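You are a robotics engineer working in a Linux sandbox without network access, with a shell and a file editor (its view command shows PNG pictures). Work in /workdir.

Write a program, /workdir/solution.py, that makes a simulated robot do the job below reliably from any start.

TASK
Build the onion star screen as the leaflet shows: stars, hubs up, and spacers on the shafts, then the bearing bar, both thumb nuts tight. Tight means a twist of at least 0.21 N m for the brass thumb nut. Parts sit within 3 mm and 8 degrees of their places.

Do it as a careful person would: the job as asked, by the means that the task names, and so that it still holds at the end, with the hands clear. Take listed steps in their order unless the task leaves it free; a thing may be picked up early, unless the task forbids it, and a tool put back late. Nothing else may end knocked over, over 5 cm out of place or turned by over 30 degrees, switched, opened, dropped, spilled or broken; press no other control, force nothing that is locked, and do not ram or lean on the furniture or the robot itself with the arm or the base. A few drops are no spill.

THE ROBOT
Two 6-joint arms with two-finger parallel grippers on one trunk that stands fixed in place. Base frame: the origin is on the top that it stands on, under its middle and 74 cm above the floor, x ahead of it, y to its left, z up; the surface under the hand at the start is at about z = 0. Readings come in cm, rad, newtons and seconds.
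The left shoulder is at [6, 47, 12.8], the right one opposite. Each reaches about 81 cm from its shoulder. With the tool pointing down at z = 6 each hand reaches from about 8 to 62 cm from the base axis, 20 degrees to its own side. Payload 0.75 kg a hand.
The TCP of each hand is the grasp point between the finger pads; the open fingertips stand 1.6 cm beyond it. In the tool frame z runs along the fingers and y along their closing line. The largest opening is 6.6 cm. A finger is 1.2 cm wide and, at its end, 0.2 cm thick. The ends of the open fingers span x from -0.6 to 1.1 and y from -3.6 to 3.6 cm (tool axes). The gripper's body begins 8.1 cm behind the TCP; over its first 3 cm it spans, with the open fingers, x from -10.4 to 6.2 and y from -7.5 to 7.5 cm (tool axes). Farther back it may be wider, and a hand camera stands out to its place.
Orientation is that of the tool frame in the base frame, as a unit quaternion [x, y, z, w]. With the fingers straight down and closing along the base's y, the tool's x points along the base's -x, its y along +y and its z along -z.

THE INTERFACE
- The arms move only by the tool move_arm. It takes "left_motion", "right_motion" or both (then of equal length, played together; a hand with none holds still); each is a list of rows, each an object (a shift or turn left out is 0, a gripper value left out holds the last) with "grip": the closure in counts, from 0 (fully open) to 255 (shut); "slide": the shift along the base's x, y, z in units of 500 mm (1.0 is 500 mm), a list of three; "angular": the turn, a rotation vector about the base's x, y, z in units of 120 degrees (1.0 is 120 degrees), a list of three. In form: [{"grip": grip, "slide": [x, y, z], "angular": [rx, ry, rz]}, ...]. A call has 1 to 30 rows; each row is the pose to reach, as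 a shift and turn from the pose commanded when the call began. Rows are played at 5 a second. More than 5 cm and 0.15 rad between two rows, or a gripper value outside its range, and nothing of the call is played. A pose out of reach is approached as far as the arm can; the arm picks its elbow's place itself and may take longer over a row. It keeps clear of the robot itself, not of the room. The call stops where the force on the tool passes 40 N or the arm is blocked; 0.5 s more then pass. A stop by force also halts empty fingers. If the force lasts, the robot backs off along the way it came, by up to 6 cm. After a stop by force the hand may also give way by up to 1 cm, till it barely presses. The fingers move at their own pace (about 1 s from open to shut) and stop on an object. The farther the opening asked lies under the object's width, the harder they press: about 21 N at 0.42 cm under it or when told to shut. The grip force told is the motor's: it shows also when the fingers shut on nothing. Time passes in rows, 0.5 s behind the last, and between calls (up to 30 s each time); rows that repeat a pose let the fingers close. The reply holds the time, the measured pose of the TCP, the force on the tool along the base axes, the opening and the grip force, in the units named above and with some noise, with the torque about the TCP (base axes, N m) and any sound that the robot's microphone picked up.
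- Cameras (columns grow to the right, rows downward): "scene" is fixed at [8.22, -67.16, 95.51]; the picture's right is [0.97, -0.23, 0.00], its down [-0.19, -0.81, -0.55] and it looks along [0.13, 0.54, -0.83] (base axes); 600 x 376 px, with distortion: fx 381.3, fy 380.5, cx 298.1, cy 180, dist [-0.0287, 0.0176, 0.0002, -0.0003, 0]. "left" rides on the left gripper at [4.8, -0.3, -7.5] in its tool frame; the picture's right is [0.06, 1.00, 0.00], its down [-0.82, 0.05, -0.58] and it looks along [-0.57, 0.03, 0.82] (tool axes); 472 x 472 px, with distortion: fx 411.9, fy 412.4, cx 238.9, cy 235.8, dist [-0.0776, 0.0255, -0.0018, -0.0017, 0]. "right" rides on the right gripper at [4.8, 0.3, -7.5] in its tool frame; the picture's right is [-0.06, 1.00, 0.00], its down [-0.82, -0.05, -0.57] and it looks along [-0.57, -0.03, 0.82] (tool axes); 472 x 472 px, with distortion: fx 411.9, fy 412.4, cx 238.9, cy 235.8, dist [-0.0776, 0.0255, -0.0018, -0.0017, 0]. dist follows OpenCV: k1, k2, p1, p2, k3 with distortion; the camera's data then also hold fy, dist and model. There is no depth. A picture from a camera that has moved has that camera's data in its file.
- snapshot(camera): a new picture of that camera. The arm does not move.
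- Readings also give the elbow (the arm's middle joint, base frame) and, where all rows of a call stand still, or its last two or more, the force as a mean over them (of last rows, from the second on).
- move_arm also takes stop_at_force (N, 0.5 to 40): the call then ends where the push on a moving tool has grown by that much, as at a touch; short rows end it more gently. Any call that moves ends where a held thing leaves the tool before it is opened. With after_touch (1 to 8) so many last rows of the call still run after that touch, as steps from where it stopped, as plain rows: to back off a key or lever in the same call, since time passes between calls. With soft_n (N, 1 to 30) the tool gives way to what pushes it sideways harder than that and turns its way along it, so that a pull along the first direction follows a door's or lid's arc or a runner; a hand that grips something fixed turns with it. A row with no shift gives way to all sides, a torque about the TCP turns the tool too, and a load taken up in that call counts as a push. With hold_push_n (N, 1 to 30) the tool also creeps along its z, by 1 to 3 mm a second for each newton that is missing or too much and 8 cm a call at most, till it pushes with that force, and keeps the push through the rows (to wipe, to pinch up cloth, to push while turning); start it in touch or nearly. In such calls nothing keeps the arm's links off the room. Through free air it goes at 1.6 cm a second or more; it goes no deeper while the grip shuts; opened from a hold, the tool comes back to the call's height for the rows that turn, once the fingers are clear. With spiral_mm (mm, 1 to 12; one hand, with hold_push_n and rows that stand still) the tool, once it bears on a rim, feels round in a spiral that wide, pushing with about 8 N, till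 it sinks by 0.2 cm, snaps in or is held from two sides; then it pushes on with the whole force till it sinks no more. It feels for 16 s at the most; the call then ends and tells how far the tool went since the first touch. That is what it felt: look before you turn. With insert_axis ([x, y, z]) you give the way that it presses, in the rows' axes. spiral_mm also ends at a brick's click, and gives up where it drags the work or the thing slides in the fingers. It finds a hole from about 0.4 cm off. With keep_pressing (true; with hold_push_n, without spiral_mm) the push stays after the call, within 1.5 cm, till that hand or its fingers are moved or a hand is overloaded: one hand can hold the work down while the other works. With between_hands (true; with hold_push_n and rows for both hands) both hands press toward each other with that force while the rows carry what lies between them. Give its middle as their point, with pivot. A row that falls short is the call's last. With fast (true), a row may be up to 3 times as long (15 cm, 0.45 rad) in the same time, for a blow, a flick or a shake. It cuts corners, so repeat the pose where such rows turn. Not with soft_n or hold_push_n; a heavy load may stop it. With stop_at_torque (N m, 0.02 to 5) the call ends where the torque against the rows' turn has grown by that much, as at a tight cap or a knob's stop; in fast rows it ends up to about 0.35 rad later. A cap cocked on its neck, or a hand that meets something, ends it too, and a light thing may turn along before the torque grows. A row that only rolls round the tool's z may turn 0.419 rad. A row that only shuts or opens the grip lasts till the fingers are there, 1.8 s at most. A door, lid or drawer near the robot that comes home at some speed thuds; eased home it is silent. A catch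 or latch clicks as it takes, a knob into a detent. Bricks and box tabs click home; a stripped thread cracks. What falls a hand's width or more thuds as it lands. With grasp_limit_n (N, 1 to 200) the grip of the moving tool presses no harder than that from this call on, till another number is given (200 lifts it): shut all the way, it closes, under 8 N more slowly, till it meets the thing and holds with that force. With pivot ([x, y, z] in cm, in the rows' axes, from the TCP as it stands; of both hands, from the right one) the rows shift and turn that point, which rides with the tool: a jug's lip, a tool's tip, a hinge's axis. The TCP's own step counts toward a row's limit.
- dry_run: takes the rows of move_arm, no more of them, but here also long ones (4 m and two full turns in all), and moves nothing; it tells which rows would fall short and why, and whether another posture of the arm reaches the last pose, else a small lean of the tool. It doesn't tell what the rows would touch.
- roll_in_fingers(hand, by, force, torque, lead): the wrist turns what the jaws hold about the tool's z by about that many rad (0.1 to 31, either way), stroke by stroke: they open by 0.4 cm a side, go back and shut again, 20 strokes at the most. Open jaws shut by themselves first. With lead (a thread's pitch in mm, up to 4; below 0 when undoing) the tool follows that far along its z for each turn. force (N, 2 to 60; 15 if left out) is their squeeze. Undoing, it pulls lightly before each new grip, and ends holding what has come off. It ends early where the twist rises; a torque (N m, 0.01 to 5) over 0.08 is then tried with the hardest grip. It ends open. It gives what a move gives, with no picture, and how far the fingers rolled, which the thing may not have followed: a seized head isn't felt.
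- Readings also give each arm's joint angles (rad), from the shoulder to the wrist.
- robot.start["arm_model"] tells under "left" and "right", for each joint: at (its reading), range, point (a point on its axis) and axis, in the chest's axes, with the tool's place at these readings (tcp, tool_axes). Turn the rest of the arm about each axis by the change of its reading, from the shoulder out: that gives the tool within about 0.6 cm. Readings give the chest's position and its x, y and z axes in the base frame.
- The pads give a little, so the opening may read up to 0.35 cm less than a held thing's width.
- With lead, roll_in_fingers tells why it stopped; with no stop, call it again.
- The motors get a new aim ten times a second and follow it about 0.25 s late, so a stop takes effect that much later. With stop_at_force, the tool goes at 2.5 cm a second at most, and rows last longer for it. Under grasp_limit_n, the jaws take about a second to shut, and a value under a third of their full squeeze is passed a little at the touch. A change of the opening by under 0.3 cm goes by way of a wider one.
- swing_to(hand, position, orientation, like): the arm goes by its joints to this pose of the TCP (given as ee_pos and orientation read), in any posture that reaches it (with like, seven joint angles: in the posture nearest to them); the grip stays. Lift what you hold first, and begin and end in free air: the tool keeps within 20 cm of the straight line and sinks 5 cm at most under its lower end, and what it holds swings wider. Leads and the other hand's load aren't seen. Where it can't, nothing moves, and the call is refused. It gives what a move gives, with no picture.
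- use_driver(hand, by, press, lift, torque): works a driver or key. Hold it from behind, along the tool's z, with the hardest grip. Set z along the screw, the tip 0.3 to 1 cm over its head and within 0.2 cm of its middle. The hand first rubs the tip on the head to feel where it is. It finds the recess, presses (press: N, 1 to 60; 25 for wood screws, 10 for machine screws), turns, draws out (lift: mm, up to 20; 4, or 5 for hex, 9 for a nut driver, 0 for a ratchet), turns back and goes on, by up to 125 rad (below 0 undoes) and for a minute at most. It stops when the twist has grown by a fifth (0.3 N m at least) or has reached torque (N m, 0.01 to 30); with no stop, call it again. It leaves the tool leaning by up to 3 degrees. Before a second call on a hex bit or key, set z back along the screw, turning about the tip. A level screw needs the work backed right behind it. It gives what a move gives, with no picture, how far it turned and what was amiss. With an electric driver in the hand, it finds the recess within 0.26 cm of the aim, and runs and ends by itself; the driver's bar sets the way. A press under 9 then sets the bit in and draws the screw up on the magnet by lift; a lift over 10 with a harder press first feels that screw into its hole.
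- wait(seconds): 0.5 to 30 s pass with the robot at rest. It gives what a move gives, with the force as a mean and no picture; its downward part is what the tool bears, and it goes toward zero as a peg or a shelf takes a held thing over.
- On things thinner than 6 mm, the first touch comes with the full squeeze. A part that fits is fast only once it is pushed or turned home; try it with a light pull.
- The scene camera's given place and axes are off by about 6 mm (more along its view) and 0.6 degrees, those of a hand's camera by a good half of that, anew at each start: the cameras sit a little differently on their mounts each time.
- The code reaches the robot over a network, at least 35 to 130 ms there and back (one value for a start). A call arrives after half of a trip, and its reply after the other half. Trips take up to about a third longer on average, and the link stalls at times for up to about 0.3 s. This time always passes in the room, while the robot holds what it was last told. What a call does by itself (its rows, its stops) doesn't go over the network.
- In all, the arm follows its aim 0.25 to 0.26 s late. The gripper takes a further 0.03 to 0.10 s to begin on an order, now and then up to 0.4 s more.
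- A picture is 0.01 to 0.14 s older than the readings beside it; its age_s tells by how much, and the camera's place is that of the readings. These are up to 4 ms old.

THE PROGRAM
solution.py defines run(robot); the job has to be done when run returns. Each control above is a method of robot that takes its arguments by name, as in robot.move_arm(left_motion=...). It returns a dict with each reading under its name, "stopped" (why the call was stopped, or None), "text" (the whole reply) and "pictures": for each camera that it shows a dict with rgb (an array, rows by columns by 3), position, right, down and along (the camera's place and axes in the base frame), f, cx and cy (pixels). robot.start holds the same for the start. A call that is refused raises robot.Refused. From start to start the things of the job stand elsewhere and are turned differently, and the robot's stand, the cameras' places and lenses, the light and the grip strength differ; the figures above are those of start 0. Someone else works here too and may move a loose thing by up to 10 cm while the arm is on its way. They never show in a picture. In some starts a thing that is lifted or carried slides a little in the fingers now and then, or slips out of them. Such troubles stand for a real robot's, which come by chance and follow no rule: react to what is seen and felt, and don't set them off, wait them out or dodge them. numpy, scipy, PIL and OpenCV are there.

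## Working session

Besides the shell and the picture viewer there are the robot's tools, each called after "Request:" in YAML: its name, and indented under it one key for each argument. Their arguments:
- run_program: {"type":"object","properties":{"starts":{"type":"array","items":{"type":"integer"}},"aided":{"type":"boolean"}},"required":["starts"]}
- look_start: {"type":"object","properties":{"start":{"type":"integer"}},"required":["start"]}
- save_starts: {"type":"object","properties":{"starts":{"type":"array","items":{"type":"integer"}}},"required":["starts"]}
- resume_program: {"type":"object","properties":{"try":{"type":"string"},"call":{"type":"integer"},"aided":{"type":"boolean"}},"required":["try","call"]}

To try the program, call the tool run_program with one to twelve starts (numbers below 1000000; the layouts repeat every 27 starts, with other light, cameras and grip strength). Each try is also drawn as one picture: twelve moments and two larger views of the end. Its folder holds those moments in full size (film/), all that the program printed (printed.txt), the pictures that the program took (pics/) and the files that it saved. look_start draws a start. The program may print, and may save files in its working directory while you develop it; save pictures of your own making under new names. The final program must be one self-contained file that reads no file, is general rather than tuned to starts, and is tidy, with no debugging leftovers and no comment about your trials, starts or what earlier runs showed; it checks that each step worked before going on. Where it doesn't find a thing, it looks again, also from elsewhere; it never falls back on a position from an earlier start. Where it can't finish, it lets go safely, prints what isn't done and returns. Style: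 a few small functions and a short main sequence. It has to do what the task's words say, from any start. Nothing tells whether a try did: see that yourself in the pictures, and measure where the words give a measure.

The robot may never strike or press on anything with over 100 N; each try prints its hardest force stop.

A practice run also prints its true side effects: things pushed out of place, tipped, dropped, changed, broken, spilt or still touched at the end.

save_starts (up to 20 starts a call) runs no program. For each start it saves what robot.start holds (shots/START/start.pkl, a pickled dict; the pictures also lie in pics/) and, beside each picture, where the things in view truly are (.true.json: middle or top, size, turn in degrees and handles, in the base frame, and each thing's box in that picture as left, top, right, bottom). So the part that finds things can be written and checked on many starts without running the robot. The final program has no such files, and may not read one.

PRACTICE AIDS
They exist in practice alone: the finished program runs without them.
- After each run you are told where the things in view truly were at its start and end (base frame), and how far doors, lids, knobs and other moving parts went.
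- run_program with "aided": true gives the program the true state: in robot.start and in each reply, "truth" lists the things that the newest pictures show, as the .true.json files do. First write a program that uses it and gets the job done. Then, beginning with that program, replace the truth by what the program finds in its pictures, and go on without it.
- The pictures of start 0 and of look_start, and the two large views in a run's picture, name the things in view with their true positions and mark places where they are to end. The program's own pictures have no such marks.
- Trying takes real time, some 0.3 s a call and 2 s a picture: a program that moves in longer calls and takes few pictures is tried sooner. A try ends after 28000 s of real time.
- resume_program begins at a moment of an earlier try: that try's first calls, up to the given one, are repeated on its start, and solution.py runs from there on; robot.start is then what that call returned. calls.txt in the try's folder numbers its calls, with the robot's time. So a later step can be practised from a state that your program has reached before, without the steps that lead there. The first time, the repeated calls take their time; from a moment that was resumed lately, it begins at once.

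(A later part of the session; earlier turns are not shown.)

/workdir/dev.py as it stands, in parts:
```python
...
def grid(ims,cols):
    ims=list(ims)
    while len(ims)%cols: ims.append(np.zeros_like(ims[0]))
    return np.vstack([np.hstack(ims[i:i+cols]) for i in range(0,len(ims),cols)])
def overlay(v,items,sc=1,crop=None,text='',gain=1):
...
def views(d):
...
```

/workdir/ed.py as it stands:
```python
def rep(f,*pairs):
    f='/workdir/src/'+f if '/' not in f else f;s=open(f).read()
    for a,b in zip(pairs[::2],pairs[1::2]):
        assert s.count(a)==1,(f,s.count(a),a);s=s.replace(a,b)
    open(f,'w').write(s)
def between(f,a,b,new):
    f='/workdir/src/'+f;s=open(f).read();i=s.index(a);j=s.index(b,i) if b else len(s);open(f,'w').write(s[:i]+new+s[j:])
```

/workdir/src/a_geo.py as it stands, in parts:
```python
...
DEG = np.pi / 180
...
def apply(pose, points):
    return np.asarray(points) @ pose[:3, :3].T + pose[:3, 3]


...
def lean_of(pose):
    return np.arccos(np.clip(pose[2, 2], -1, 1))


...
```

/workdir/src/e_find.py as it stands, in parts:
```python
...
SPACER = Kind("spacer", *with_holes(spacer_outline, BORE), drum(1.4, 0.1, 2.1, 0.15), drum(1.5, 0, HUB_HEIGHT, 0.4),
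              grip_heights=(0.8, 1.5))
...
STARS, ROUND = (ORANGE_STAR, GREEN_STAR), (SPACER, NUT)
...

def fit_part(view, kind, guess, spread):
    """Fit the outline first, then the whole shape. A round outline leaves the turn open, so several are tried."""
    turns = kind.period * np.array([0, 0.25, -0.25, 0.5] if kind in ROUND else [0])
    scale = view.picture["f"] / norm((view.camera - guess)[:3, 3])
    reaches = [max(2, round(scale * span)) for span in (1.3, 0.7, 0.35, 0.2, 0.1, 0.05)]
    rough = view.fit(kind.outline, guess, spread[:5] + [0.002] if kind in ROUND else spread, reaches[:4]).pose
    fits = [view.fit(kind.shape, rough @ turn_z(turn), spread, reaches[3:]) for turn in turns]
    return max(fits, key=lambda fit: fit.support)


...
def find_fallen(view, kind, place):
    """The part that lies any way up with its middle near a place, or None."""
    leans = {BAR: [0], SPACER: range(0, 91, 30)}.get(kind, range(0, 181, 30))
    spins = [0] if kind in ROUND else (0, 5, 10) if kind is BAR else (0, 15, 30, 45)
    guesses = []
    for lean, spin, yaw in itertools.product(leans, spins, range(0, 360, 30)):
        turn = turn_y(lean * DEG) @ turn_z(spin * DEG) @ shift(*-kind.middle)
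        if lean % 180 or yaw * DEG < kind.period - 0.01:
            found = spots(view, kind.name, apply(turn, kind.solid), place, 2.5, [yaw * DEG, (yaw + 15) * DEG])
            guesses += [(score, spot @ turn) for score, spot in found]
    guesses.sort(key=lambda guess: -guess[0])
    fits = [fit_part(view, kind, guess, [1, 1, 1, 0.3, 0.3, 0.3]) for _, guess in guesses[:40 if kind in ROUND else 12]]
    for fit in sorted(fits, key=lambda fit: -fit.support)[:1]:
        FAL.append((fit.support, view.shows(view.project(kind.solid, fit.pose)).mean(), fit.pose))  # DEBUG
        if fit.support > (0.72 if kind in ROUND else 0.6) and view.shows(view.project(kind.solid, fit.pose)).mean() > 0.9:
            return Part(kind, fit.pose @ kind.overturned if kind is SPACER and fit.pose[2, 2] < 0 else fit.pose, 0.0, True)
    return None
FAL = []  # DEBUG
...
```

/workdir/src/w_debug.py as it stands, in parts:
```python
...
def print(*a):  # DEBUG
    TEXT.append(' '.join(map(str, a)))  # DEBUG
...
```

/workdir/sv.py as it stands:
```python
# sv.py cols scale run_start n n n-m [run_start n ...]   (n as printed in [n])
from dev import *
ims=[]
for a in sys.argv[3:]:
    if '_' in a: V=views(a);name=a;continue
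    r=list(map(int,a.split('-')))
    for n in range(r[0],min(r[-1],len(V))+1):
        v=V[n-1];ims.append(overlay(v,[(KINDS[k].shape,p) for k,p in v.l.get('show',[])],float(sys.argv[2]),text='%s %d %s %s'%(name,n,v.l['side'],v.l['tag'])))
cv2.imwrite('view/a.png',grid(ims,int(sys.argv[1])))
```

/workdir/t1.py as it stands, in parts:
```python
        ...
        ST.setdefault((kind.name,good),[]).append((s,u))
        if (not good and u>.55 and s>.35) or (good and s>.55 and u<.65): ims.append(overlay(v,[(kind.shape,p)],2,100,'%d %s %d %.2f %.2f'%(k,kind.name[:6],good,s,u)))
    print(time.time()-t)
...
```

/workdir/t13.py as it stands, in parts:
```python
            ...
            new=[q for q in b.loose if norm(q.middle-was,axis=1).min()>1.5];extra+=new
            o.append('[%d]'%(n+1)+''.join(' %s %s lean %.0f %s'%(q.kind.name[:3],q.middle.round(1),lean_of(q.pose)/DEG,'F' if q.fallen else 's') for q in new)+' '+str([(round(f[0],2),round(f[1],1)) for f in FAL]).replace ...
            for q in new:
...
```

Request:
run_program:
  starts: [8,9,10,11]
  aided: true

```text
start 8: the program ran to its end; ended at 2212 s after 1023 calls; force stops 0; side effects: none; picture: runs/028_start8/film.png
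truly, at the start (base frame, cm): cleaning star middle [17.7, 34.3, 1.1], turned 78.0 degrees; hex spacer middle [40.3, 9.6, 1.1], turned 8.0 degrees; cleaning star middle [19.2, -6.2, 1.1], turned -161.0 degrees; hex spacer middle [14.8, -15.0, 1.1], turned -167.0 degrees; cleaning star middle [46.4, -9.0, 1.1], turned 168.0 degrees; hex spacer middle [18.2, 14.4, 1.1], turned 143.0 degrees; cleaning star middle [52.6, -47.5, 1.1], turned 70.0 degrees; hex spacer middle [22.2, -23.5, 1.1], turned -164.0 degrees; cleaning star middle [22.0, 5.8, 1.1], turned 171.0 degrees; hex spacer middle [29.9, 15.6, 1.1], turned -22.0 degrees; cleaning star middle [31.0, -45.3, 1.1], turned 163.0 degrees; hex spacer middle [37.6, 15.7, 1.1], turned -121.0 degrees; cleaning star middle [36.7, -32.7, 1.1], turned 162.0 degrees; hex spacer middle [47.1, -27.5, 1.1], turned 133.0 degrees; cleaning star middle [36.7, 31.8, 1.1], turned -48.0 degrees; bearing bar middle [49.7, 17.9, 1.8], turned -90.0 degrees
truly, at the end (base frame, cm): cleaning star middle [32.5, -0.1, 2.9], turned 152.0 degrees; cleaning star middle [32.5, -11.9, 11.6], turned 149.0 degrees; cleaning star middle [32.5, -6.0, 5.1], turned -89.0 degrees; cleaning star middle [32.5, -11.9, 7.3], turned 151.0 degrees; cleaning star middle [32.5, -0.1, 11.6], turned 150.0 degrees; hex spacer middle [32.5, -0.1, 5.1], turned -29.0 degrees; cleaning star middle [32.5, -6.0, 9.5], turned -149.0 degrees; cleaning star middle [32.5, -11.9, 2.9], turned -150.0 degrees; cleaning star middle [32.5, -0.1, 7.3], turned -30.0 degrees; bearing bar middle [32.4, -6.0, 13.4], turned -90.0 degrees; brass thumb nut middle [32.5, 5.8, 14.6], turned 158.0 degrees; brass thumb nut middle [32.5, -17.8, 14.6], turned -22.0 degrees; wooden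 rest middle [49.7, 17.9, 0.7], turned -90.0 degrees
KEY heard thud 205.4
Trying again: drop.
Trying again: drop.
KEY heard thud 504.8
Trying again: drop.
KEY heard thud 653.8
Trying again: drop.
Trying again: the spacer isn't as it was.
Trying again: the spacer isn't as it was.
KEY heard thud 991.1
Trying again: drop.
KEY heard thud 1121.3
Trying again: drop.
KEY heard thud 1244.6
Trying again: drop.
KEY heard thud 1377.0
Trying again: drop.
KEY heard thud 1604.5
Trying again: drop.
ALL DONE

start 9: the program ran to its end; ended at 6278 s after 1844 calls; force stops 0; side effects: star on the floor; picture: runs/028_start9/film.png
truly, at the start (base frame, cm): cleaning star middle [24.9, 49.4, 1.1], turned -17.0 degrees; hex spacer middle [18.9, 13.4, 1.1], turned 12.0 degrees; cleaning star middle [17.6, 0.2, 1.1], turned 101.0 degrees; hex spacer middle [47.7, -15.1, 1.1], turned -8.0 degrees; cleaning star middle [38.4, 31.8, 1.1], turned -49.0 degrees; hex spacer middle [43.1, 10.4, 1.1], turned -173.0 degrees; cleaning star middle [10.1, -34.1, 1.1], turned 13.0 degrees; hex spacer middle [40.4, 2.0, 1.1], turned -173.0 degrees; cleaning star middle [19.9, 28.9, 1.1], turned -60.0 degrees; hex spacer middle [61.8, 33.9, 1.1], turned 35.0 degrees; cleaning star middle [34.9, -26.7, 1.1], turned 125.0 degrees; hex spacer middle [35.8, 20.4, 1.1], turned 88.0 degrees; cleaning star middle [29.1, -14.8, 1.1], turned 87.0 degrees; hex spacer middle [39.1, -5.7, 1.1], turned -129.0 degrees; cleaning star middle [39.0, 46.9, 1.1], turned -160.0 degrees; bearing bar middle [49.5, 29.5, 1.8], turned -90.0 degrees
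truly, at the end (base frame, cm): cleaning star middle [9.9, 18.8, 1.1], turned 179.0 degrees; hex spacer middle [32.5, -1.9, 9.5], turned 90.0 degrees; cleaning star middle [17.6, 0.2, 1.1], turned 101.0 degrees; cleaning star middle [32.5, 4.0, 5.1], turned -90.0 degrees; hex spacer middle [32.5, 4.0, 7.3], turned 151.0 degrees; cleaning star middle [32.5, -1.9, 7.3], turned 30.0 degrees; cleaning star middle [32.5, 9.9, 7.3], turned -90.0 degrees; cleaning star middle [32.5, 4.0, 9.4], turned 32.0 degrees; hex spacer middle [32.5, 9.9, 9.5], turned 91.0 degrees; cleaning star middle [32.5, -1.9, 2.9], turned -30.0 degrees; cleaning star middle [32.5, 9.9, 2.9], turned 150.0 degrees; bearing bar middle [49.5, 29.5, 1.8], turned -90.0 degrees; brass thumb nut middle [59.6, -26.5, 0.8], turned 40.0 degrees; wooden rest middle [49.5, 29.5, 0.7], turned -90.0 degrees
KEY heard thud 203.2
Trying again: drop.
Trying again: there is no free way for the arm.
Trying again: drop.
Trying again: the orange star isn't in the fingers.
Trying again: drop.
Trying again: drop.
KEY heard thud 777.9
Trying again: drop.
KEY heard thud 1065.2
Trying again: drop.
Trying again: the spacer isn't as it was.
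Trying again: drop.
KEY heard thud 2537.2
Trying again: drop.
Trying again: no spacer can be reached.
Trying again: no spacer can be reached.
Not done: still to be fitted are spacer, orange star, orange star, bearing bar, thumb nut, thumb nut

start 10: the program ran to its end; ended at 338 s after 135 calls; force stops 0; side effects: none; picture: runs/028_start10/film.png
truly, at the start (base frame, cm): cleaning star middle [31.1, 45.3, 1.1], turned 33.0 degrees; hex spacer middle [37.0, 15.4, 1.1], turned 122.0 degrees; cleaning star middle [16.6, -11.5, 1.1], turned 99.0 degrees; hex spacer middle [21.8, 20.1, 1.1], turned -180.0 degrees; cleaning star middle [34.0, 27.0, 1.1], turned -56.0 degrees; hex spacer middle [36.1, 1.3, 1.1], turned -48.0 degrees; cleaning star middle [32.2, -35.7, 1.1], turned 93.0 degrees; hex spacer middle [38.3, -5.4, 1.1], turned 55.0 degrees; cleaning star middle [12.1, 4.0, 1.1], turned -12.0 degrees; hex spacer middle [43.7, 10.9, 1.1], turned -44.0 degrees; cleaning star middle [20.6, -26.3, 1.1], turned 166.0 degrees; hex spacer middle [36.9, 9.2, 1.1], turned -51.0 degrees; cleaning star middle [34.8, -15.8, 1.1], turned -26.0 degrees; hex spacer middle [59.1, -26.6, 1.1], turned -90.0 degrees; cleaning star middle [17.6, 30.8, 1.1], turned -8.0 degrees; bearing bar middle [44.5, 29.5, 1.8], turned -90.0 degrees
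truly, at the end (base frame, cm): cleaning star middle [31.1, 45.3, 1.1], turned 33.0 degrees; hex spacer middle [37.0, 15.4, 1.1], turned 122.0 degrees; cleaning star middle [16.6, -11.5, 1.1], turned 99.0 degrees; hex spacer middle [21.8, 20.1, 1.1], turned -180.0 degrees; cleaning star middle [34.0, 27.0, 1.1], turned -56.0 degrees; hex spacer middle [27.5, 4.0, 2.9], turned -90.0 degrees; cleaning star middle [34.8, -15.0, 3.3], turned 127.0 degrees; hex spacer middle [38.3, -5.4, 1.1], turned 55.0 degrees; cleaning star middle [12.1, 4.0, 1.1], turned -12.0 degrees; hex spacer middle [43.7, 10.9, 1.1], turned -44.0 degrees; cleaning star middle [20.6, -26.3, 1.1], turned 166.0 degrees; hex spacer middle [36.9, 9.2, 1.1], turned -51.0 degrees; cleaning star middle [34.8, -15.8, 1.1], turned -26.0 degrees; hex spacer middle [59.1, -26.6, 1.1], turned -90.0 degrees; cleaning star middle [17.6, 30.8, 1.1], turned -8.0 degrees; bearing bar middle [44.5, 29.5, 1.8], turned -90.0 degrees
Trying again: the orange star can't be taken as planned.
Trying again: the orange star can't be taken as planned.
Trying again: the orange star can't be taken as planned.
Trying again: the orange star can't be taken as planned.
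Trying again: the orange star can't be taken as planned.
Trying again: the orange star can't be taken as planned.
Trying again: the orange star can't be taken as planned.
Trying again: the orange star can't be taken as planned.
Trying again: the orange star can't be taken as planned.
Trying again: the orange star can't be taken as planned.
Trying again: the orange star can't be taken as planned.
Trying again: the orange star can't be taken as planned.
Not done: still to be fitted are orange star, orange star, spacer, spacer, green star, spacer, orange star, orange star, spacer, spacer, green star, spacer, orange star, orange star, bearing bar, thumb nut, thumb nut

start 11: the program ran to its end; ended at 2188 s after 1023 calls; force stops 0; side effects: none; picture: runs/028_start11/film.png
truly, at the start (base frame, cm): cleaning star middle [23.5, 37.6, 1.1], turned 111.0 degrees; hex spacer middle [43.7, 4.6, 1.1], turned 39.0 degrees; cleaning star middle [10.5, -17.5, 1.1], turned -12.0 degrees; hex spacer middle [49.9, -21.1, 1.1], turned 60.0 degrees; cleaning star middle [16.3, 9.5, 1.1], turned 91.0 degrees; hex spacer middle [53.2, -38.1, 1.1], turned 41.0 degrees; cleaning star middle [28.9, -46.5, 1.1], turned 40.0 degrees; hex spacer middle [26.1, 14.8, 1.1], turned -115.0 degrees; cleaning star middle [23.2, 24.3, 1.1], turned -3.0 degrees; hex spacer middle [40.8, -12.3, 1.1], turned -109.0 degrees; cleaning star middle [40.5, -25.5, 1.1], turned 49.0 degrees; hex spacer middle [49.1, -4.2, 1.1], turned 63.0 degrees; cleaning star middle [22.8, -15.3, 1.1], turned 153.0 degrees; cleaning star middle [35.6, 36.8, 1.1], turned -10.0 degrees; bearing bar middle [49.5, 24.5, 1.8], turned -90.0 degrees; brass thumb nut middle [41.1, -3.1, 0.8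], turned -32.0 degrees
truly, at the end (base frame, cm): cleaning star middle [32.5, 4.9, 11.6], turned -90.0 degrees; cleaning star middle [32.5, -6.9, 7.3], turned -30.0 degrees; cleaning star middle [32.5, -1.0, 5.1], turned 30.0 degrees; cleaning star middle [32.5, -6.9, 2.9], turned 90.0 degrees; hex spacer middle [32.5, 4.9, 5.1], turned 29.0 degrees; cleaning star middle [32.5, 4.9, 7.3], turned 90.0 degrees; cleaning star middle [32.5, -1.0, 9.4], turned 30.0 degrees; cleaning star middle [32.5, -6.9, 11.6], turned 91.0 degrees; cleaning star middle [32.5, 4.9, 2.9], turned -30.0 degrees; bearing bar middle [32.4, -0.9, 13.4], turned -90.0 degrees; brass thumb nut middle [32.5, -12.8, 14.6], turned -72.0 degrees; brass thumb nut middle [32.5, 10.8, 14.6], turned 58.0 degrees; wooden rest middle [49.5, 24.5, 0.7], turned -90.0 degrees
Trying again: drop.
Trying again: drop.
KEY heard thud 472.9
Trying again: drop.
Trying again: drop.
KEY heard thud 799.6
Trying again: drop.
Trying again: drop.
Trying again: drop.
Trying again: drop.
KEY heard thud 1103.2
Trying again: drop.
Trying again: drop.
KEY heard thud 1324.2
Trying again: drop.
Trying again: the thumb nut can't be taken as planned.
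KEY heard thud 1490.1
Trying again: drop.
Trying again: no thumb nut can be reached.
KEY heard thud 1822.9
Trying again: drop.
ALL DONE
```

```bash
cd /workdir && cat > dl.sh <<'EOF'
#!/bin/bash
# condensed log round drops
grep -E "^(DROP|Trying|STOP|==|Trace)|seek|suspect|inspect|plan |release| pre " runs/0$1_start$2/log.txt | awk '/^DROP|^Trying/{on=1} /^==/{ if(on>1 && $0 !~ /VIA/) on=0; else if(on && $0 !~ /VIA/) on=2 } on' | grep -v "Trying again: drop" | awk '/seek/{n++; last=$1; next} {if(n) print "  seek x" n, last; n=0; print}' | sed 's/ moved .*\]//' | cut -c1-130
EOF
chmod +x dl.sh; ./dl.sh 28 10 | head -20; echo; ./dl.sh 28 9 | grep -vE " pre |plan .*lean 0" | head -120
```

```text
DROP orange star [ 34.3 -13.2  13.3]
  seek x1 [43]
  [43] suspect [34.72, -14.73, 3.32] 0.61 0.84
  [44] inspect [34.88, -15.44, -0.1, 0.1, 0.1, 5.0] 0.74
== orange star [-5.9  1.8] from [ 34.8 -14.8   3.2] 0  t 230.7
  [45] inspect [34.88, -15.44, -0.1, 0.1, 0.1, 5.0] 0.74
Trying again: the orange star can't be taken as planned.
== orange star [-5.9  1.8] from [ 34.8 -14.9   3.2] 0  t 237.8
  [46] inspect [34.88, -15.44, -0.1, 0.1, 0.1, 5.0] 0.74
Trying again: the orange star can't be taken as planned.
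== orange star [-5.9  1.8] from [ 34.7 -14.8   3.2] 0  t 245.9
  [47] inspect [34.88, -15.44, -0.1, 0.1, 0.1, 5.0] 0.74
Trying again: the orange star can't be taken as planned.
== orange star [-5.9  1.8] from [ 34.8 -14.7   3.2] 1  t 254.3
  [48] inspect [34.88, -15.44, -0.1, 0.1, 0.1, 5.0] 0.74
Trying again: the orange star can't be taken as planned.
== orange star [-5.9  1.8] from [ 34.7 -14.8   3.3] 1  t 260.3
  [49] inspect [34.88, -15.44, -0.1, 0.1, 0.1, 5.0] 0.74
Trying again: the orange star can't be taken as planned.
== orange star [-5.9  1.8] from [ 34.7 -14.9   3.2] 1  t 267.9

DROP spacer [33.4  3.2 16.5]
  seek x1 [40]
  [40] suspect [36.42, 6.91, 2.51] 86.83 0.89
  [41] inspect [37.05, 6.21, 2.46, -72.7, -40.3, 135.1] 0.9
== spacer [0.  1.8] from [36.3  7.   2.6] 83 VIA [ 18. -22.] t 227.2
  [42] inspect [37.2, 6.28, 2.53, -57.0, -68.4, -46.5] 0.96
  [42] plan right 4.92 heading 133.75 tilt 56.18 to lean 180.0
  [44] release [-0.19, -0.06, 1.0] 2.77
  seek x1 [45]
  [45] suspect [36.51, 7.13, 2.47] 88.4 0.97
  seek x1 [47]
  [47] suspect [36.69, 6.95, 2.55] 85.52 0.98
  [48] inspect [37.25, 6.14, 2.59, -56.0, -68.5, -46.8] 0.97
Trying again: there is no free way for the arm.
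== spacer [0.  1.8] from [36.5  6.9  2.6] 88 VIA [46.  0.] t 311.2
  [49] inspect [37.58, 6.18, 2.42, -56.5, -67.1, 133.4] 0.97
  [49] plan right 10.2 heading 133.37 tilt 58.32 to lean 180.0
  [51] release [-0.07, 0.1, -0.09] 2.81
  seek x1 [52]
== spacer [0.  1.8] from [39.5 -5.8  0.8] 0  t 369.1
  [53] inspect [39.06, -6.51, -0.32, 0.1, -0.0, 20.9] 0.59
DROP orange star [32.3 -4.9 17.5]
  seek x1 [67]
  [67] suspect [32.21, -5.13, 13.06] 7.21 0.85
  [68] inspect [32.36, -5.08, 11.96, 6.2, -3.7, 13.5] 0.88
== orange star [-5.9  1.8] from [32.3 -5.2 13. ] 7  t 468.7
  [69] inspect [32.35, -5.13, 11.95, 6.3, -3.7, 13.3] 0.87
STOP right row 5 (right hand): the held thing left the tool 490.2 [32.32 -5.49 17.78] [4.1 5.7 3.3]
Trying again: the orange star isn't in the fingers.
  seek x1 [74]
  [74] suspect [25.22, -8.76, 1.41] 175.79 0.87
  [75] inspect [25.0, -8.81, 2.41, -8.6, 175.7, 2.8] 0.91
== orange star [-5.9  1.8] from [25.1 -8.8  1.3] 176 VIA [ 12.82426642 -13.6709246 ] t 513.8
  [76] inspect [25.02, -8.79, 2.43, -8.7, 175.7, 2.8] 0.91
  [76] plan right 9.23 heading 102.86 tilt 45.9 to lean 55.0
  [78] release [-0.15, -0.22, -0.14] 1.06
  seek x1 [79]
== orange star [-5.9  1.8] from [ 14.7 -14.8   1. ] 0  t 559.3
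  [80] inspect [14.56, -14.85, 0.02, 0.0, -0.0, 43.6] 0.76
DROP orange star [32.7  9.4 15.9]
  seek x1 [92]
  [92] suspect [42.5, 16.57, 1.26] 179.43 0.83
  [93] inspect [42.53, 16.61, 2.38, -63.4, -168.4, -20.6] 0.87
== orange star [5.9 1.8] from [42.5 16.6  1.3] 180 VIA [12.44081927 18.3290754 ] t 653.5
  [94] inspect [42.51, 16.61, 2.32, -63.2, -168.3, -20.6] 0.86
  [94] plan left 11.0 heading -100.59 tilt 49.82 to lean 65.0
  [96] release [-0.06, -0.16, 0.06] 0.95
  seek x1 [97]
== orange star [5.9 1.8] from [39.8 46.3  1.1] 0  t 700.8
  [98] inspect [39.85, 46.27, -0.01, -0.0, 0.1, 48.8] 0.72
DROP spacer [ 24.  -12.1   8.9]
  seek x1 [110]
== spacer [-5.9  4. ] from [ 48.1 -15.9   0.5] 0  t 790.3
  [111] inspect [47.49, -15.98, -0.42, 0.0, 0.0, 20.9] 0.82
DROP orange star [ 22.4 -12.7  14.8]
  seek x1 [141]
== orange star [-5.9  6.2] from [ 19.7 -14.5   1. ] 0  t 999.7
  [142] inspect [19.44, -14.57, 0.03, -0.0, 0.0, 20.9] 0.76
DROP orange star [29.4 15.7 17.3]
  seek x1 [154]
  [154] suspect [32.17, 19.82, 2.5] 20.22 0.88
  [155] inspect [32.45, 19.54, 1.44, -14.7, -13.7, 111.2] 0.86
== orange star [5.9 6.2] from [32.2 19.8  2.5] 20  t 1092.2
  [156] inspect [32.44, 19.58, 1.42, -14.8, -13.6, 111.3] 0.89
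Trying again: the spacer isn't as it was.
  seek x9 [174]
  [174] suspect [47.17, 18.15, 1.25] 44.43 0.76
  seek x5 [180]
  [180] suspect [68.07, 11.51, 12.33] 34.25 0.81
  seek x5 [186]
  [186] suspect [35.91, 9.15, 6.97] 23.91 0.79
  seek x4 [191]
  [191] suspect [46.94, 17.31, 1.62] 47.83 0.79
  seek x16 [211]
  [211] suspect [47.36, 17.62, 1.09] 45.1 0.79
  seek x5 [217]
  [217] suspect [68.34, 11.37, 12.15] 34.12 0.81
  seek x6 [224]
  [224] suspect [57.04, 12.65, 3.94] 70.05 0.8
  seek x3 [228]
  [228] suspect [47.17, 17.64, 1.42] 47.31 0.83
  seek x4 [233]
  [233] suspect [59.74, 17.92, 1.78] 72.86 0.83
  seek x9 [246]
  [246] suspect [33.3, 0.12, 4.21] 89.73 0.72
  seek x3 [250]
  [250] suspect [47.71, 17.71, 0.75] 44.19 0.76
  seek x5 [256]
  [256] suspect [68.12, 11.49, 12.27] 32.52 0.81
  seek x13 [270]
  [270] suspect [59.98, 18.5, 1.27] 87.26 0.78
  seek x17 [291]
  [291] suspect [67.77, 11.68, 12.55] 34.63 0.8
  [292] inspect [67.64, 12.76, 11.66, 0.6, 28.5, 15.1] 0.74
== spacer [-5.9  8.4] from [19.2 13.1  0.8] 0  t 2371.4
  [293] inspect [19.22, 13.15, -0.19, 0.0, 0.0, -18.1] 0.87
DROP spacer [25.5  3.8  9.2]
  seek x1 [299]
  [299] suspect [20.78, 3.48, 0.94] 0.97 0.8
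  [300] inspect [20.73, 3.54, -0.13, 0.0, 0.0, -24.1] 0.66
== spacer [-5.9  8.4] from [20.7  3.5  1. ] 0  t 2415.9
  [301] inspect [20.77, 3.56, -0.26, 0.0, 0.0, -24.3] 0.66
DROP green star [37.2 -6.7 17.3]
  seek x1 [319]
  [319] suspect [38.96, -6.16, 1.12] 175.19 0.7
  [320] inspect [38.97, -6.45, 2.27, 118.6, -130.5, 42.2] 0.87
== green star [0.  8.4] from [38.9 -6.4  1.2] 175 VIA [ 28.44081927 -31.6709246 ] t 2560.2
  [321] inspect [39.04, -6.44, 2.33, -52.7, -166.7, 162.5] 0.88
  [321] plan right 10.14 heading 82.42 tilt 49.82 to lean 65.0
  [323] release [-0.02, -0.06, 0.16] 0.99
  seek x1 [324]
== green star [0.  8.4] from [ 30.6 -29.6   0.9] 0  t 2609.9
  [325] inspect [30.54, -29.65, -0.14, 0.0, 0.1, 28.3] 0.75
Trying again: no spacer can be reached.
  seek x2 [332]
  [332] suspect [47.19, 17.34, 1.42] 48.98 0.75
  seek x5 [338]
  [338] suspect [57.03, 12.62, 3.99] 69.53 0.77
  seek x21 [360]
  [360] suspect [68.03, 11.56, 12.36] 33.93 0.8
```

```bash
cd /workdir && export OMP_NUM_THREADS=1; grep -B3 -A1 "spacer isn't as" runs/028_start9/log.txt | cut -c1-150; ./dl.sh 28 8 | grep -vE " pre |plan .*lean 0" | grep -B7 -A7 "isn't as"; ./dl.sh 28 11 | grep -vE " pre |plan .*lean 0" | tail -32; python sv.py 4 0.7 28_9 92 163 164 165 174 175 228 229
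```

```text
  [161] seated [-0.01, 0.03, -0.0, -0.2, -0.0, -0.2] 0.72 0.9599999785423279
CHECK 37 spacer call 535
== spacer [-5.9  8.4] from [43.5 10.1  0.6] 0  t 1134.4
Trying again: the spacer isn't as it was.
CHECK 38 spacer call 537
  [100] suspect [39.6, -1.44, 1.08] 87.76 0.96
  seek x3 [104]
  [104] suspect [39.64, -1.41, 0.89] 88.01 0.87
  seek x2 [107]
  [107] suspect [39.47, -1.17, 1.46] 88.53 0.89
  [108] inspect [38.45, -1.59, 1.38, -50.6, 74.4, -157.9] 0.77
== spacer [0.  6.2] from [39.5 -1.2  1.4] 89 VIA [21.72824 24.     ] t 737.7
Trying again: the spacer isn't as it was.
  seek x1 [110]
  [110] suspect [39.39, -1.43, 1.09] 88.86 0.79
  [111] inspect [38.42, -1.61, 1.37, -49.7, 74.8, -157.8] 0.83
== spacer [0.  6.2] from [39.4 -1.2  1.4] 89 VIA [21.72824 24.     ] t 754.6
Trying again: the spacer isn't as it was.
  seek x1 [113]
  [113] suspect [34.94, -7.78, 4.57] 24.14 0.76
  seek x1 [115]
  [115] suspect [38.95, 0.29, 2.97] 85.46 0.77
  seek x1 [117]
  [117] suspect [39.41, -1.31, 0.76] 82.8 0.96
  [118] inspect [38.38, -1.66, 1.08, -34.7, 79.2, 22.8] 0.94
  seek x1 [220]
== thumb nut [-11.8  13.8] from [ 43.3 -11.9   0.4] 0  t 1497.9
  [221] inspect [43.24, -12.09, -0.26, 0.0, -0.0, 0.3] 0.83
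STOP right row 4 (right hand): the torque grew by the amount asked 1680.4 [ 32.16 -13.06  15.62] [-3.  -3.7  0. ]
STOP right row 4 (right hand): the torque grew by the amount asked 1703.8 [ 32.66 -13.09  15.47] [-4.3 -4.4  0.1]
STOP right row 4 (right hand): the torque grew by the amount asked 1710.4 [ 32.61 -13.15  15.32] [-2.4 -4.   0.5]
Trying again: no thumb nut can be reached.
  seek x1 [241]
== thumb nut [11.8 13.8] from [ 35.6 -16.8   0.5] 0 VIA [18. -8.] t 1734.0
  [242] inspect [35.14, -16.89, -0.13, 0.0, 0.0, -8.2] 0.72
  seek x1 [244]
== thumb nut [11.8 13.8] from [18.1 -8.   0.5] 0  t 1792.8
  [245] inspect [18.0, -8.09, -0.17, -0.0, -0.0, -0.6] 0.87
DROP thumb nut [29.5  3.2 16.4]
  seek x2 [250]
== thumb nut [11.8 13.8] from [20.7 10.1  0.8] 180 VIA [12.95 18.  ] t 1850.4
  [251] inspect [20.66, 10.13, 1.4, -4.8, -179.9, -1.5] 0.57
  [251] plan left 11.07 heading 58.48 tilt 39.99 to lean 90.0
  [253] release [0.05, -0.15, 0.14] 2.71
  seek x1 [254]
  [254] suspect [12.88, 18.34, 0.6] 92.84 0.86
  [255] inspect [13.04, 17.66, 0.74, -87.7, -15.6, 100.3] 0.84
== thumb nut [11.8 13.8] from [12.9 18.4  0.7] 89 VIA [11.475 18.   ] t 1926.4
  [256] inspect [13.01, 17.65, 1.14, -89.1, -15.8, 100.0] 0.9
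  [256] plan left 1.82 heading -80.02 tilt 15.52 to lean 30.0
  [258] release [-0.05, 0.13, -0.02] 2.71
  seek x1 [259]
== thumb nut [11.8 13.8] from [11.5 17.9  0.5] 0  t 1969.6
  [260] inspect [11.52, 17.99, -0.15, -0.0, -0.0, -1.7] 0.89
STOP left row 3 (left hand): the torque grew by the amount asked 2157.0 [32.85 10.63 15.61] [ 1.1 -1.   0.7]
STOP left row 5 (left hand): the torque grew by the amount asked 2173.2 [32.81 10.3  15.41] [ 1.3 -0.5 -0.7]
STOP left row 4 (left hand): the torque grew by the amount asked 2179.7 [32.83 10.22 15.41] [-1.6  3.8  0.4]
```

View /workdir/view/a.png

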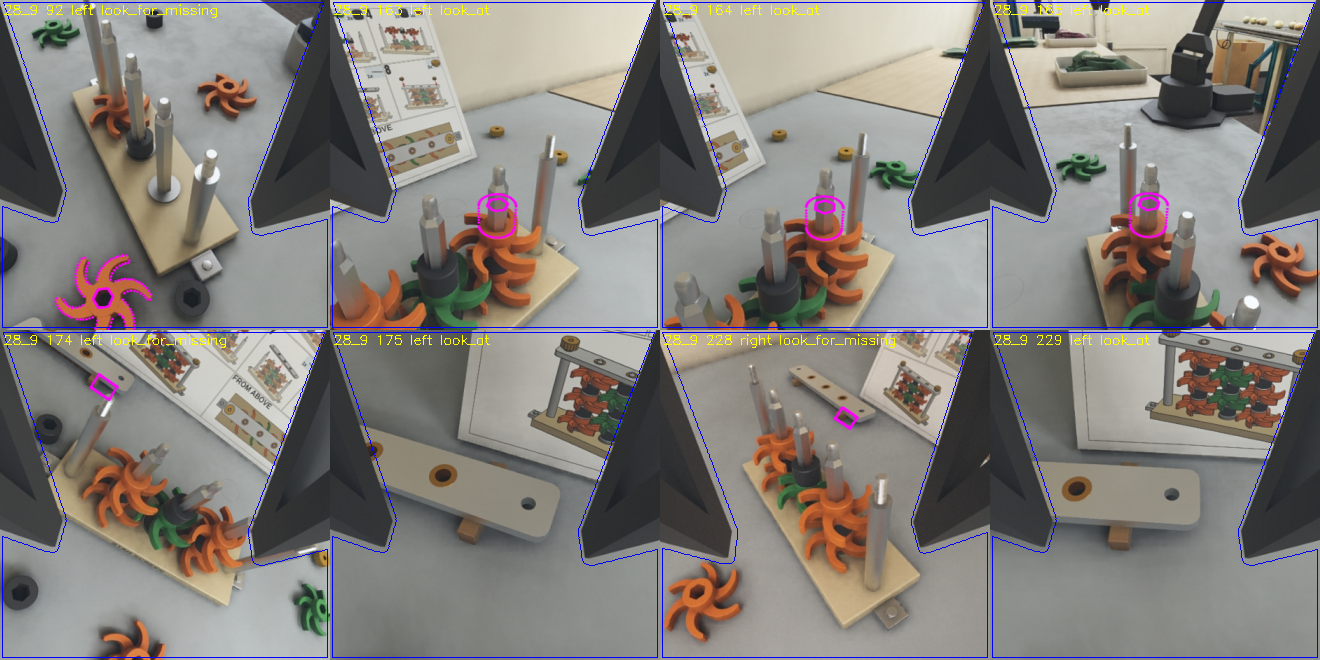

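```bash
cd /workdir && export OMP_NUM_THREADS=1; grep "^== spacer" runs/028_start9/log.txt | cut -c1-100; python - <<'EOF'
from dev import *
V=views('28_9');seen={}
for n,l in enumerate(V.log):
    for t in l['truth']:
        if 'spacer' in t['name'] and abs(t['centre'][0]-32.5)>.3 and t['centre'][2]<3: seen.setdefault(tuple(np.round(t['centre'])),[]).append(n+1)
for k,v in seen.items(): print(np.array(k),v[0],v[-1])
EOF
python sv.py 4 0.7 28_9 162 28_8 101 108 109 111 112 28_11 218 219
```

```text
== spacer [0.  1.8] from [40.5  1.4  0.9] 0  t 170.3
== spacer [0.  1.8] from [36.3  7.   2.6] 83 VIA [ 18. -22.] t 227.2
== spacer [0.  1.8] from [36.5  6.9  2.6] 88 VIA [46.  0.] t 311.2
== spacer [0.  1.8] from [39.5 -5.8  0.8] 0  t 369.1
== spacer [-5.9  4. ] from [ 17.9 -21.5   0.8] 0  t 750.9
== spacer [-5.9  4. ] from [ 48.1 -15.9   0.5] 0  t 790.3
== spacer [5.9 4. ] from [62.6 33.   0.9] 0  t 828.6
== spacer [0.  6.2] from [50.6  8.3  0.8] 0  t 911.9
== spacer [-5.9  8.4] from [43.5 10.1  0.6] 0  t 1134.4
== spacer [-5.9  8.4] from [19.2 13.1  0.8] 0  t 2371.4
== spacer [-5.9  8.4] from [20.7  3.5  1. ] 0  t 2415.9
== spacer [5.9 8.4] from [36.4 20.3  0.9] 0  t 2466.0
[19. 13.  1.] 1 294
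[ 48. -15.   1.] 1 112
[43. 10.  1.] 1 88
[40.  2.  1.] 1 35
[62. 34.  1.] 1 118
[36. 20.  1.] 1 88
[39. -6.  1.] 1 54
[36.  8.  3.] 37 50
[ 18. -22.   2.] 51 51
[ 18. -22.   1.] 52 105
[50.  9.  1.] 89 130
[35. 21.  1.] 89 150
[-17.   0. -72.] 107 724
[36. 21.  1.] 151 308
[21.  4.  1.] 296 302
```

View /workdir/view/a.png

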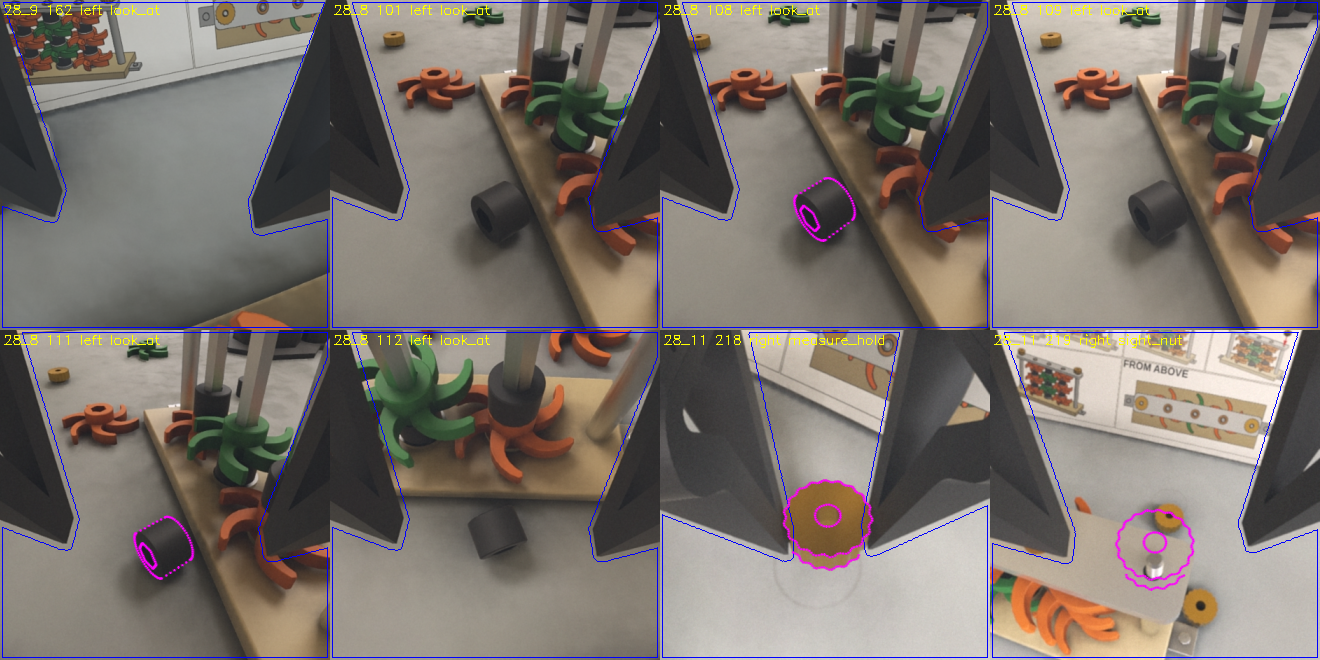

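```bash
cd /workdir && export OMP_NUM_THREADS=1; cat > t15.py <<'EOF'
from dev import *
def true_near(V,n,name,c):
    T=[t for l in V.log[n-2:n+1] for t in l['truth'] if name in t['name']];return min(T,key=lambda t:norm(np.subtract(t['centre'],c)))
ims=[];VS={}
for d,ns,c in (('28_8',(100,101,104,105,107,108,109,111,112,118),[39.5,-1.3,1.2]),('27_15',(112,113,114),[38.5,-.1,1.4]),('27_13',(88,89,90),[39.2,-10.1,1.6]),('28_9',(40,41,42),[36.4,6.9,2.5]),('28_9',(175,229),[47.2,17.6,1.3])):
    V=VS[d]=VS.get(d) or views(d)
    for n in ns:
        v=V[n-1];FAL.clear();t=time.time();find_fallen(v,SPACER,np.array(c))
        if not FAL: print(d,n,'none');continue
        s,_,p=FAL[-1];print(d,n,'%.2f'%s,'lean %.0f'%(lean_of(p)/DEG),apply(p,SPACER.middle).round(1),'%.1fs'%(time.time()-t))
        cr=int(6*412/norm(v.camera[:3,3]-c));ims.append(cv2.resize(overlay(v,[(SPACER.shape,p)],200/cr,cr,'%s %d %.2f'%(d,n,s),1.8),(200,200)))
cv2.imwrite('view/a.png',grid(ims,7))
EOF
python t15.py
```

```text
28_8 100 0.96 lean 88 [39.6 -1.5  1. ] 1.8s
28_8 101 0.50 lean 87 [39.5 -0.3  2.4] 1.8s
28_8 104 0.86 lean 88 [39.6 -1.4  0.9] 1.6s
28_8 105 0.67 lean 88 [39.4 -1.2  1.4] 2.0s
28_8 107 0.89 lean 89 [39.5 -1.2  1.5] 2.5s
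28_8 108 0.77 lean 91 [39.5 -1.2  1.4] 2.3s
28_8 109 0.58 lean 90 [39.6 -0.3  2.4] 1.8s
28_8 111 0.82 lean 91 [39.4 -1.2  1.4] 2.4s
28_8 112 0.71 lean 88 [39.4 -1.2  1.3] 2.0s
28_8 118 0.94 lean 94 [39.4 -1.2  1.1] 2.0s
27_15 112 0.83 lean 91 [38.7 -0.5  0.9] 2.1s
27_15 113 0.68 lean 90 [38.2  0.7  2.4] 1.8s
27_15 114 0.83 lean 91 [38.5 -0.2  1.3] 2.0s
27_13 88 0.84 lean 32 [ 39.2 -10.1   1.5] 2.3s
27_13 89 0.84 lean 31 [ 39.1 -10.1   1.4] 2.5s
27_13 90 0.84 lean 33 [ 39.2 -10.1   1.6] 2.0s
28_9 40 0.88 lean 87 [36.4  6.9  2.5] 2.0s
28_9 41 0.90 lean 83 [36.3  7.   2.6] 2.0s
28_9 42 0.96 lean 91 [36.4  7.1  2.5] 2.0s
28_9 175 0.50 lean 67 [47.6 19.4  0.9] 1.9s
28_9 229 0.48 lean 62 [47.  17.6  1.4] 1.4s
```

View /workdir/view/a.png

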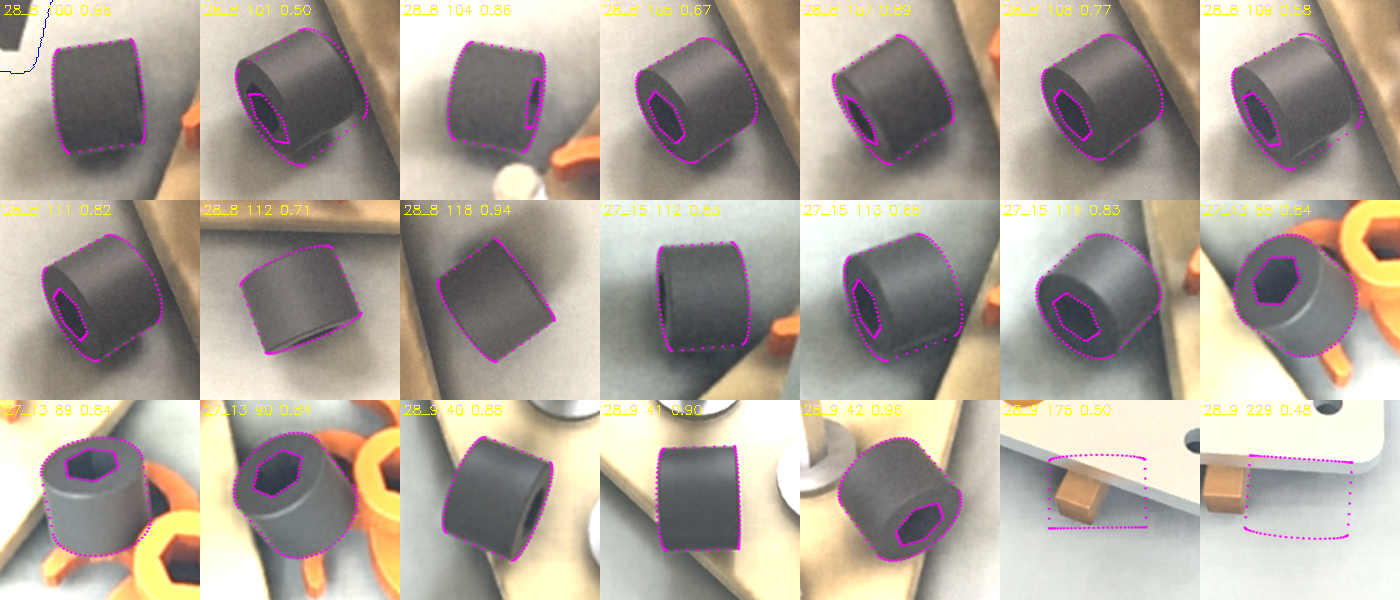

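```bash
cd /workdir && export OMP_NUM_THREADS=1; python - <<'EOF'
from ed import *
rep('e_find.py','def fit_part(view, kind, guess, spread):','def fit_part(view, kind, guess, spread, span=1.3):','[max(2, round(scale * span)) for span in (1.3, 0.7, 0.35, 0.2, 0.1, 0.05)]','[max(2, round(scale * min(span, step))) for step in (1.3, 0.7, 0.35, 0.2, 0.1, 0.05)]','[1, 1, 1, 0.3, 0.3, 0.3])','[0.5] * 3 + [0.3] * 3, 0.35 if kind in ROUND else 0.7)')
EOF
python t15.py | awk '{printf "%s | ", $0} NR%2==0{print ""}'; ./dl.sh 28 11 | grep -vE " pre |plan .*lean 0" | grep -B6 -A3 "can't be taken"; grep -n "no thumb nut" -B2 runs/028_start11/log.txt
```

```text
28_8 100 0.97 lean 88 [39.5 -1.3  1.3] 2.5s | 28_8 101 0.52 lean 89 [39.5 -0.6  2.1] 2.5s | 
28_8 104 0.86 lean 88 [39.6 -1.4  1. ] 2.4s | 28_8 105 0.69 lean 88 [39.5 -1.2  1.4] 2.5s | 
28_8 107 0.88 lean 88 [39.5 -1.3  1.3] 2.3s | 28_8 108 0.66 lean 89 [39.5 -0.9  1.7] 2.0s | 
28_8 109 0.57 lean 56 [39.  -0.7  1.1] 1.8s | 28_8 111 0.41 lean 89 [39.4 -0.5  2.1] 1.9s | 
28_8 112 0.71 lean 92 [39.4 -1.2  1.3] 2.3s | 28_8 118 0.94 lean 86 [39.4 -1.2  1.2] 2.3s | 
27_15 112 0.86 lean 91 [38.7 -0.4  1. ] 2.8s | 27_15 113 0.81 lean 88 [38.5 -0.2  1.3] 1.9s | 
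27_15 114 0.83 lean 88 [38.5 -0.2  1.3] 1.8s | 27_13 88 0.84 lean 32 [ 39.2 -10.1   1.5] 1.4s | 
27_13 89 0.84 lean 31 [ 39.  -10.    1.3] 1.5s | 27_13 90 0.85 lean 33 [ 39.2 -10.2   1.6] 1.5s | 
28_9 40 0.97 lean 86 [36.4  6.8  2.2] 2.4s | 28_9 41 0.91 lean 92 [36.6  7.2  3.3] 2.1s | 
28_9 42 0.96 lean 91 [36.4  7.1  2.5] 1.7s | 28_9 175 0.45 lean 65 [46.8 17.8  1.2] 2.0s | 
28_9 229 0.45 lean 63 [47.1 17.8  1.3] 1.2s |   [203] inspect [41.33, 7.32, 0.85, -3.6, 0.3, 175.1] 0.69
  seek x1 [205]
== bearing bar [ 0. 13.] from [50.1 24.1  1.8] 0  t 1370.0
  [206] inspect [50.1, 24.05, 1.27, 0.2, -0.0, -0.8] 0.81
== thumb nut [-11.8  13.8] from [ 35.2 -16.9   0.7] 0 VIA [ 42. -22.] t 1409.8
  [212] inspect [35.12, -16.85, -0.19, 0.0, -0.0, 12.2] 0.81
Trying again: the thumb nut can't be taken as planned.
== thumb nut [-11.8  13.8] from [41.2 -3.7  0.7] 0 VIA [ 46. -12.] t 1424.6
  [213] inspect [41.31, -3.73, -0.19, 0.0, -0.0, 4.9] 0.83
  seek x1 [215]
539-STOP right row 4 (right hand): the torque grew by the amount asked 1710.4 [ 32.61 -13.15  15.32] [-2.4 -4.   0.5]
540-CHECK 57 thumb nut call 835
541:Trying again: no thumb nut can be reached.
```

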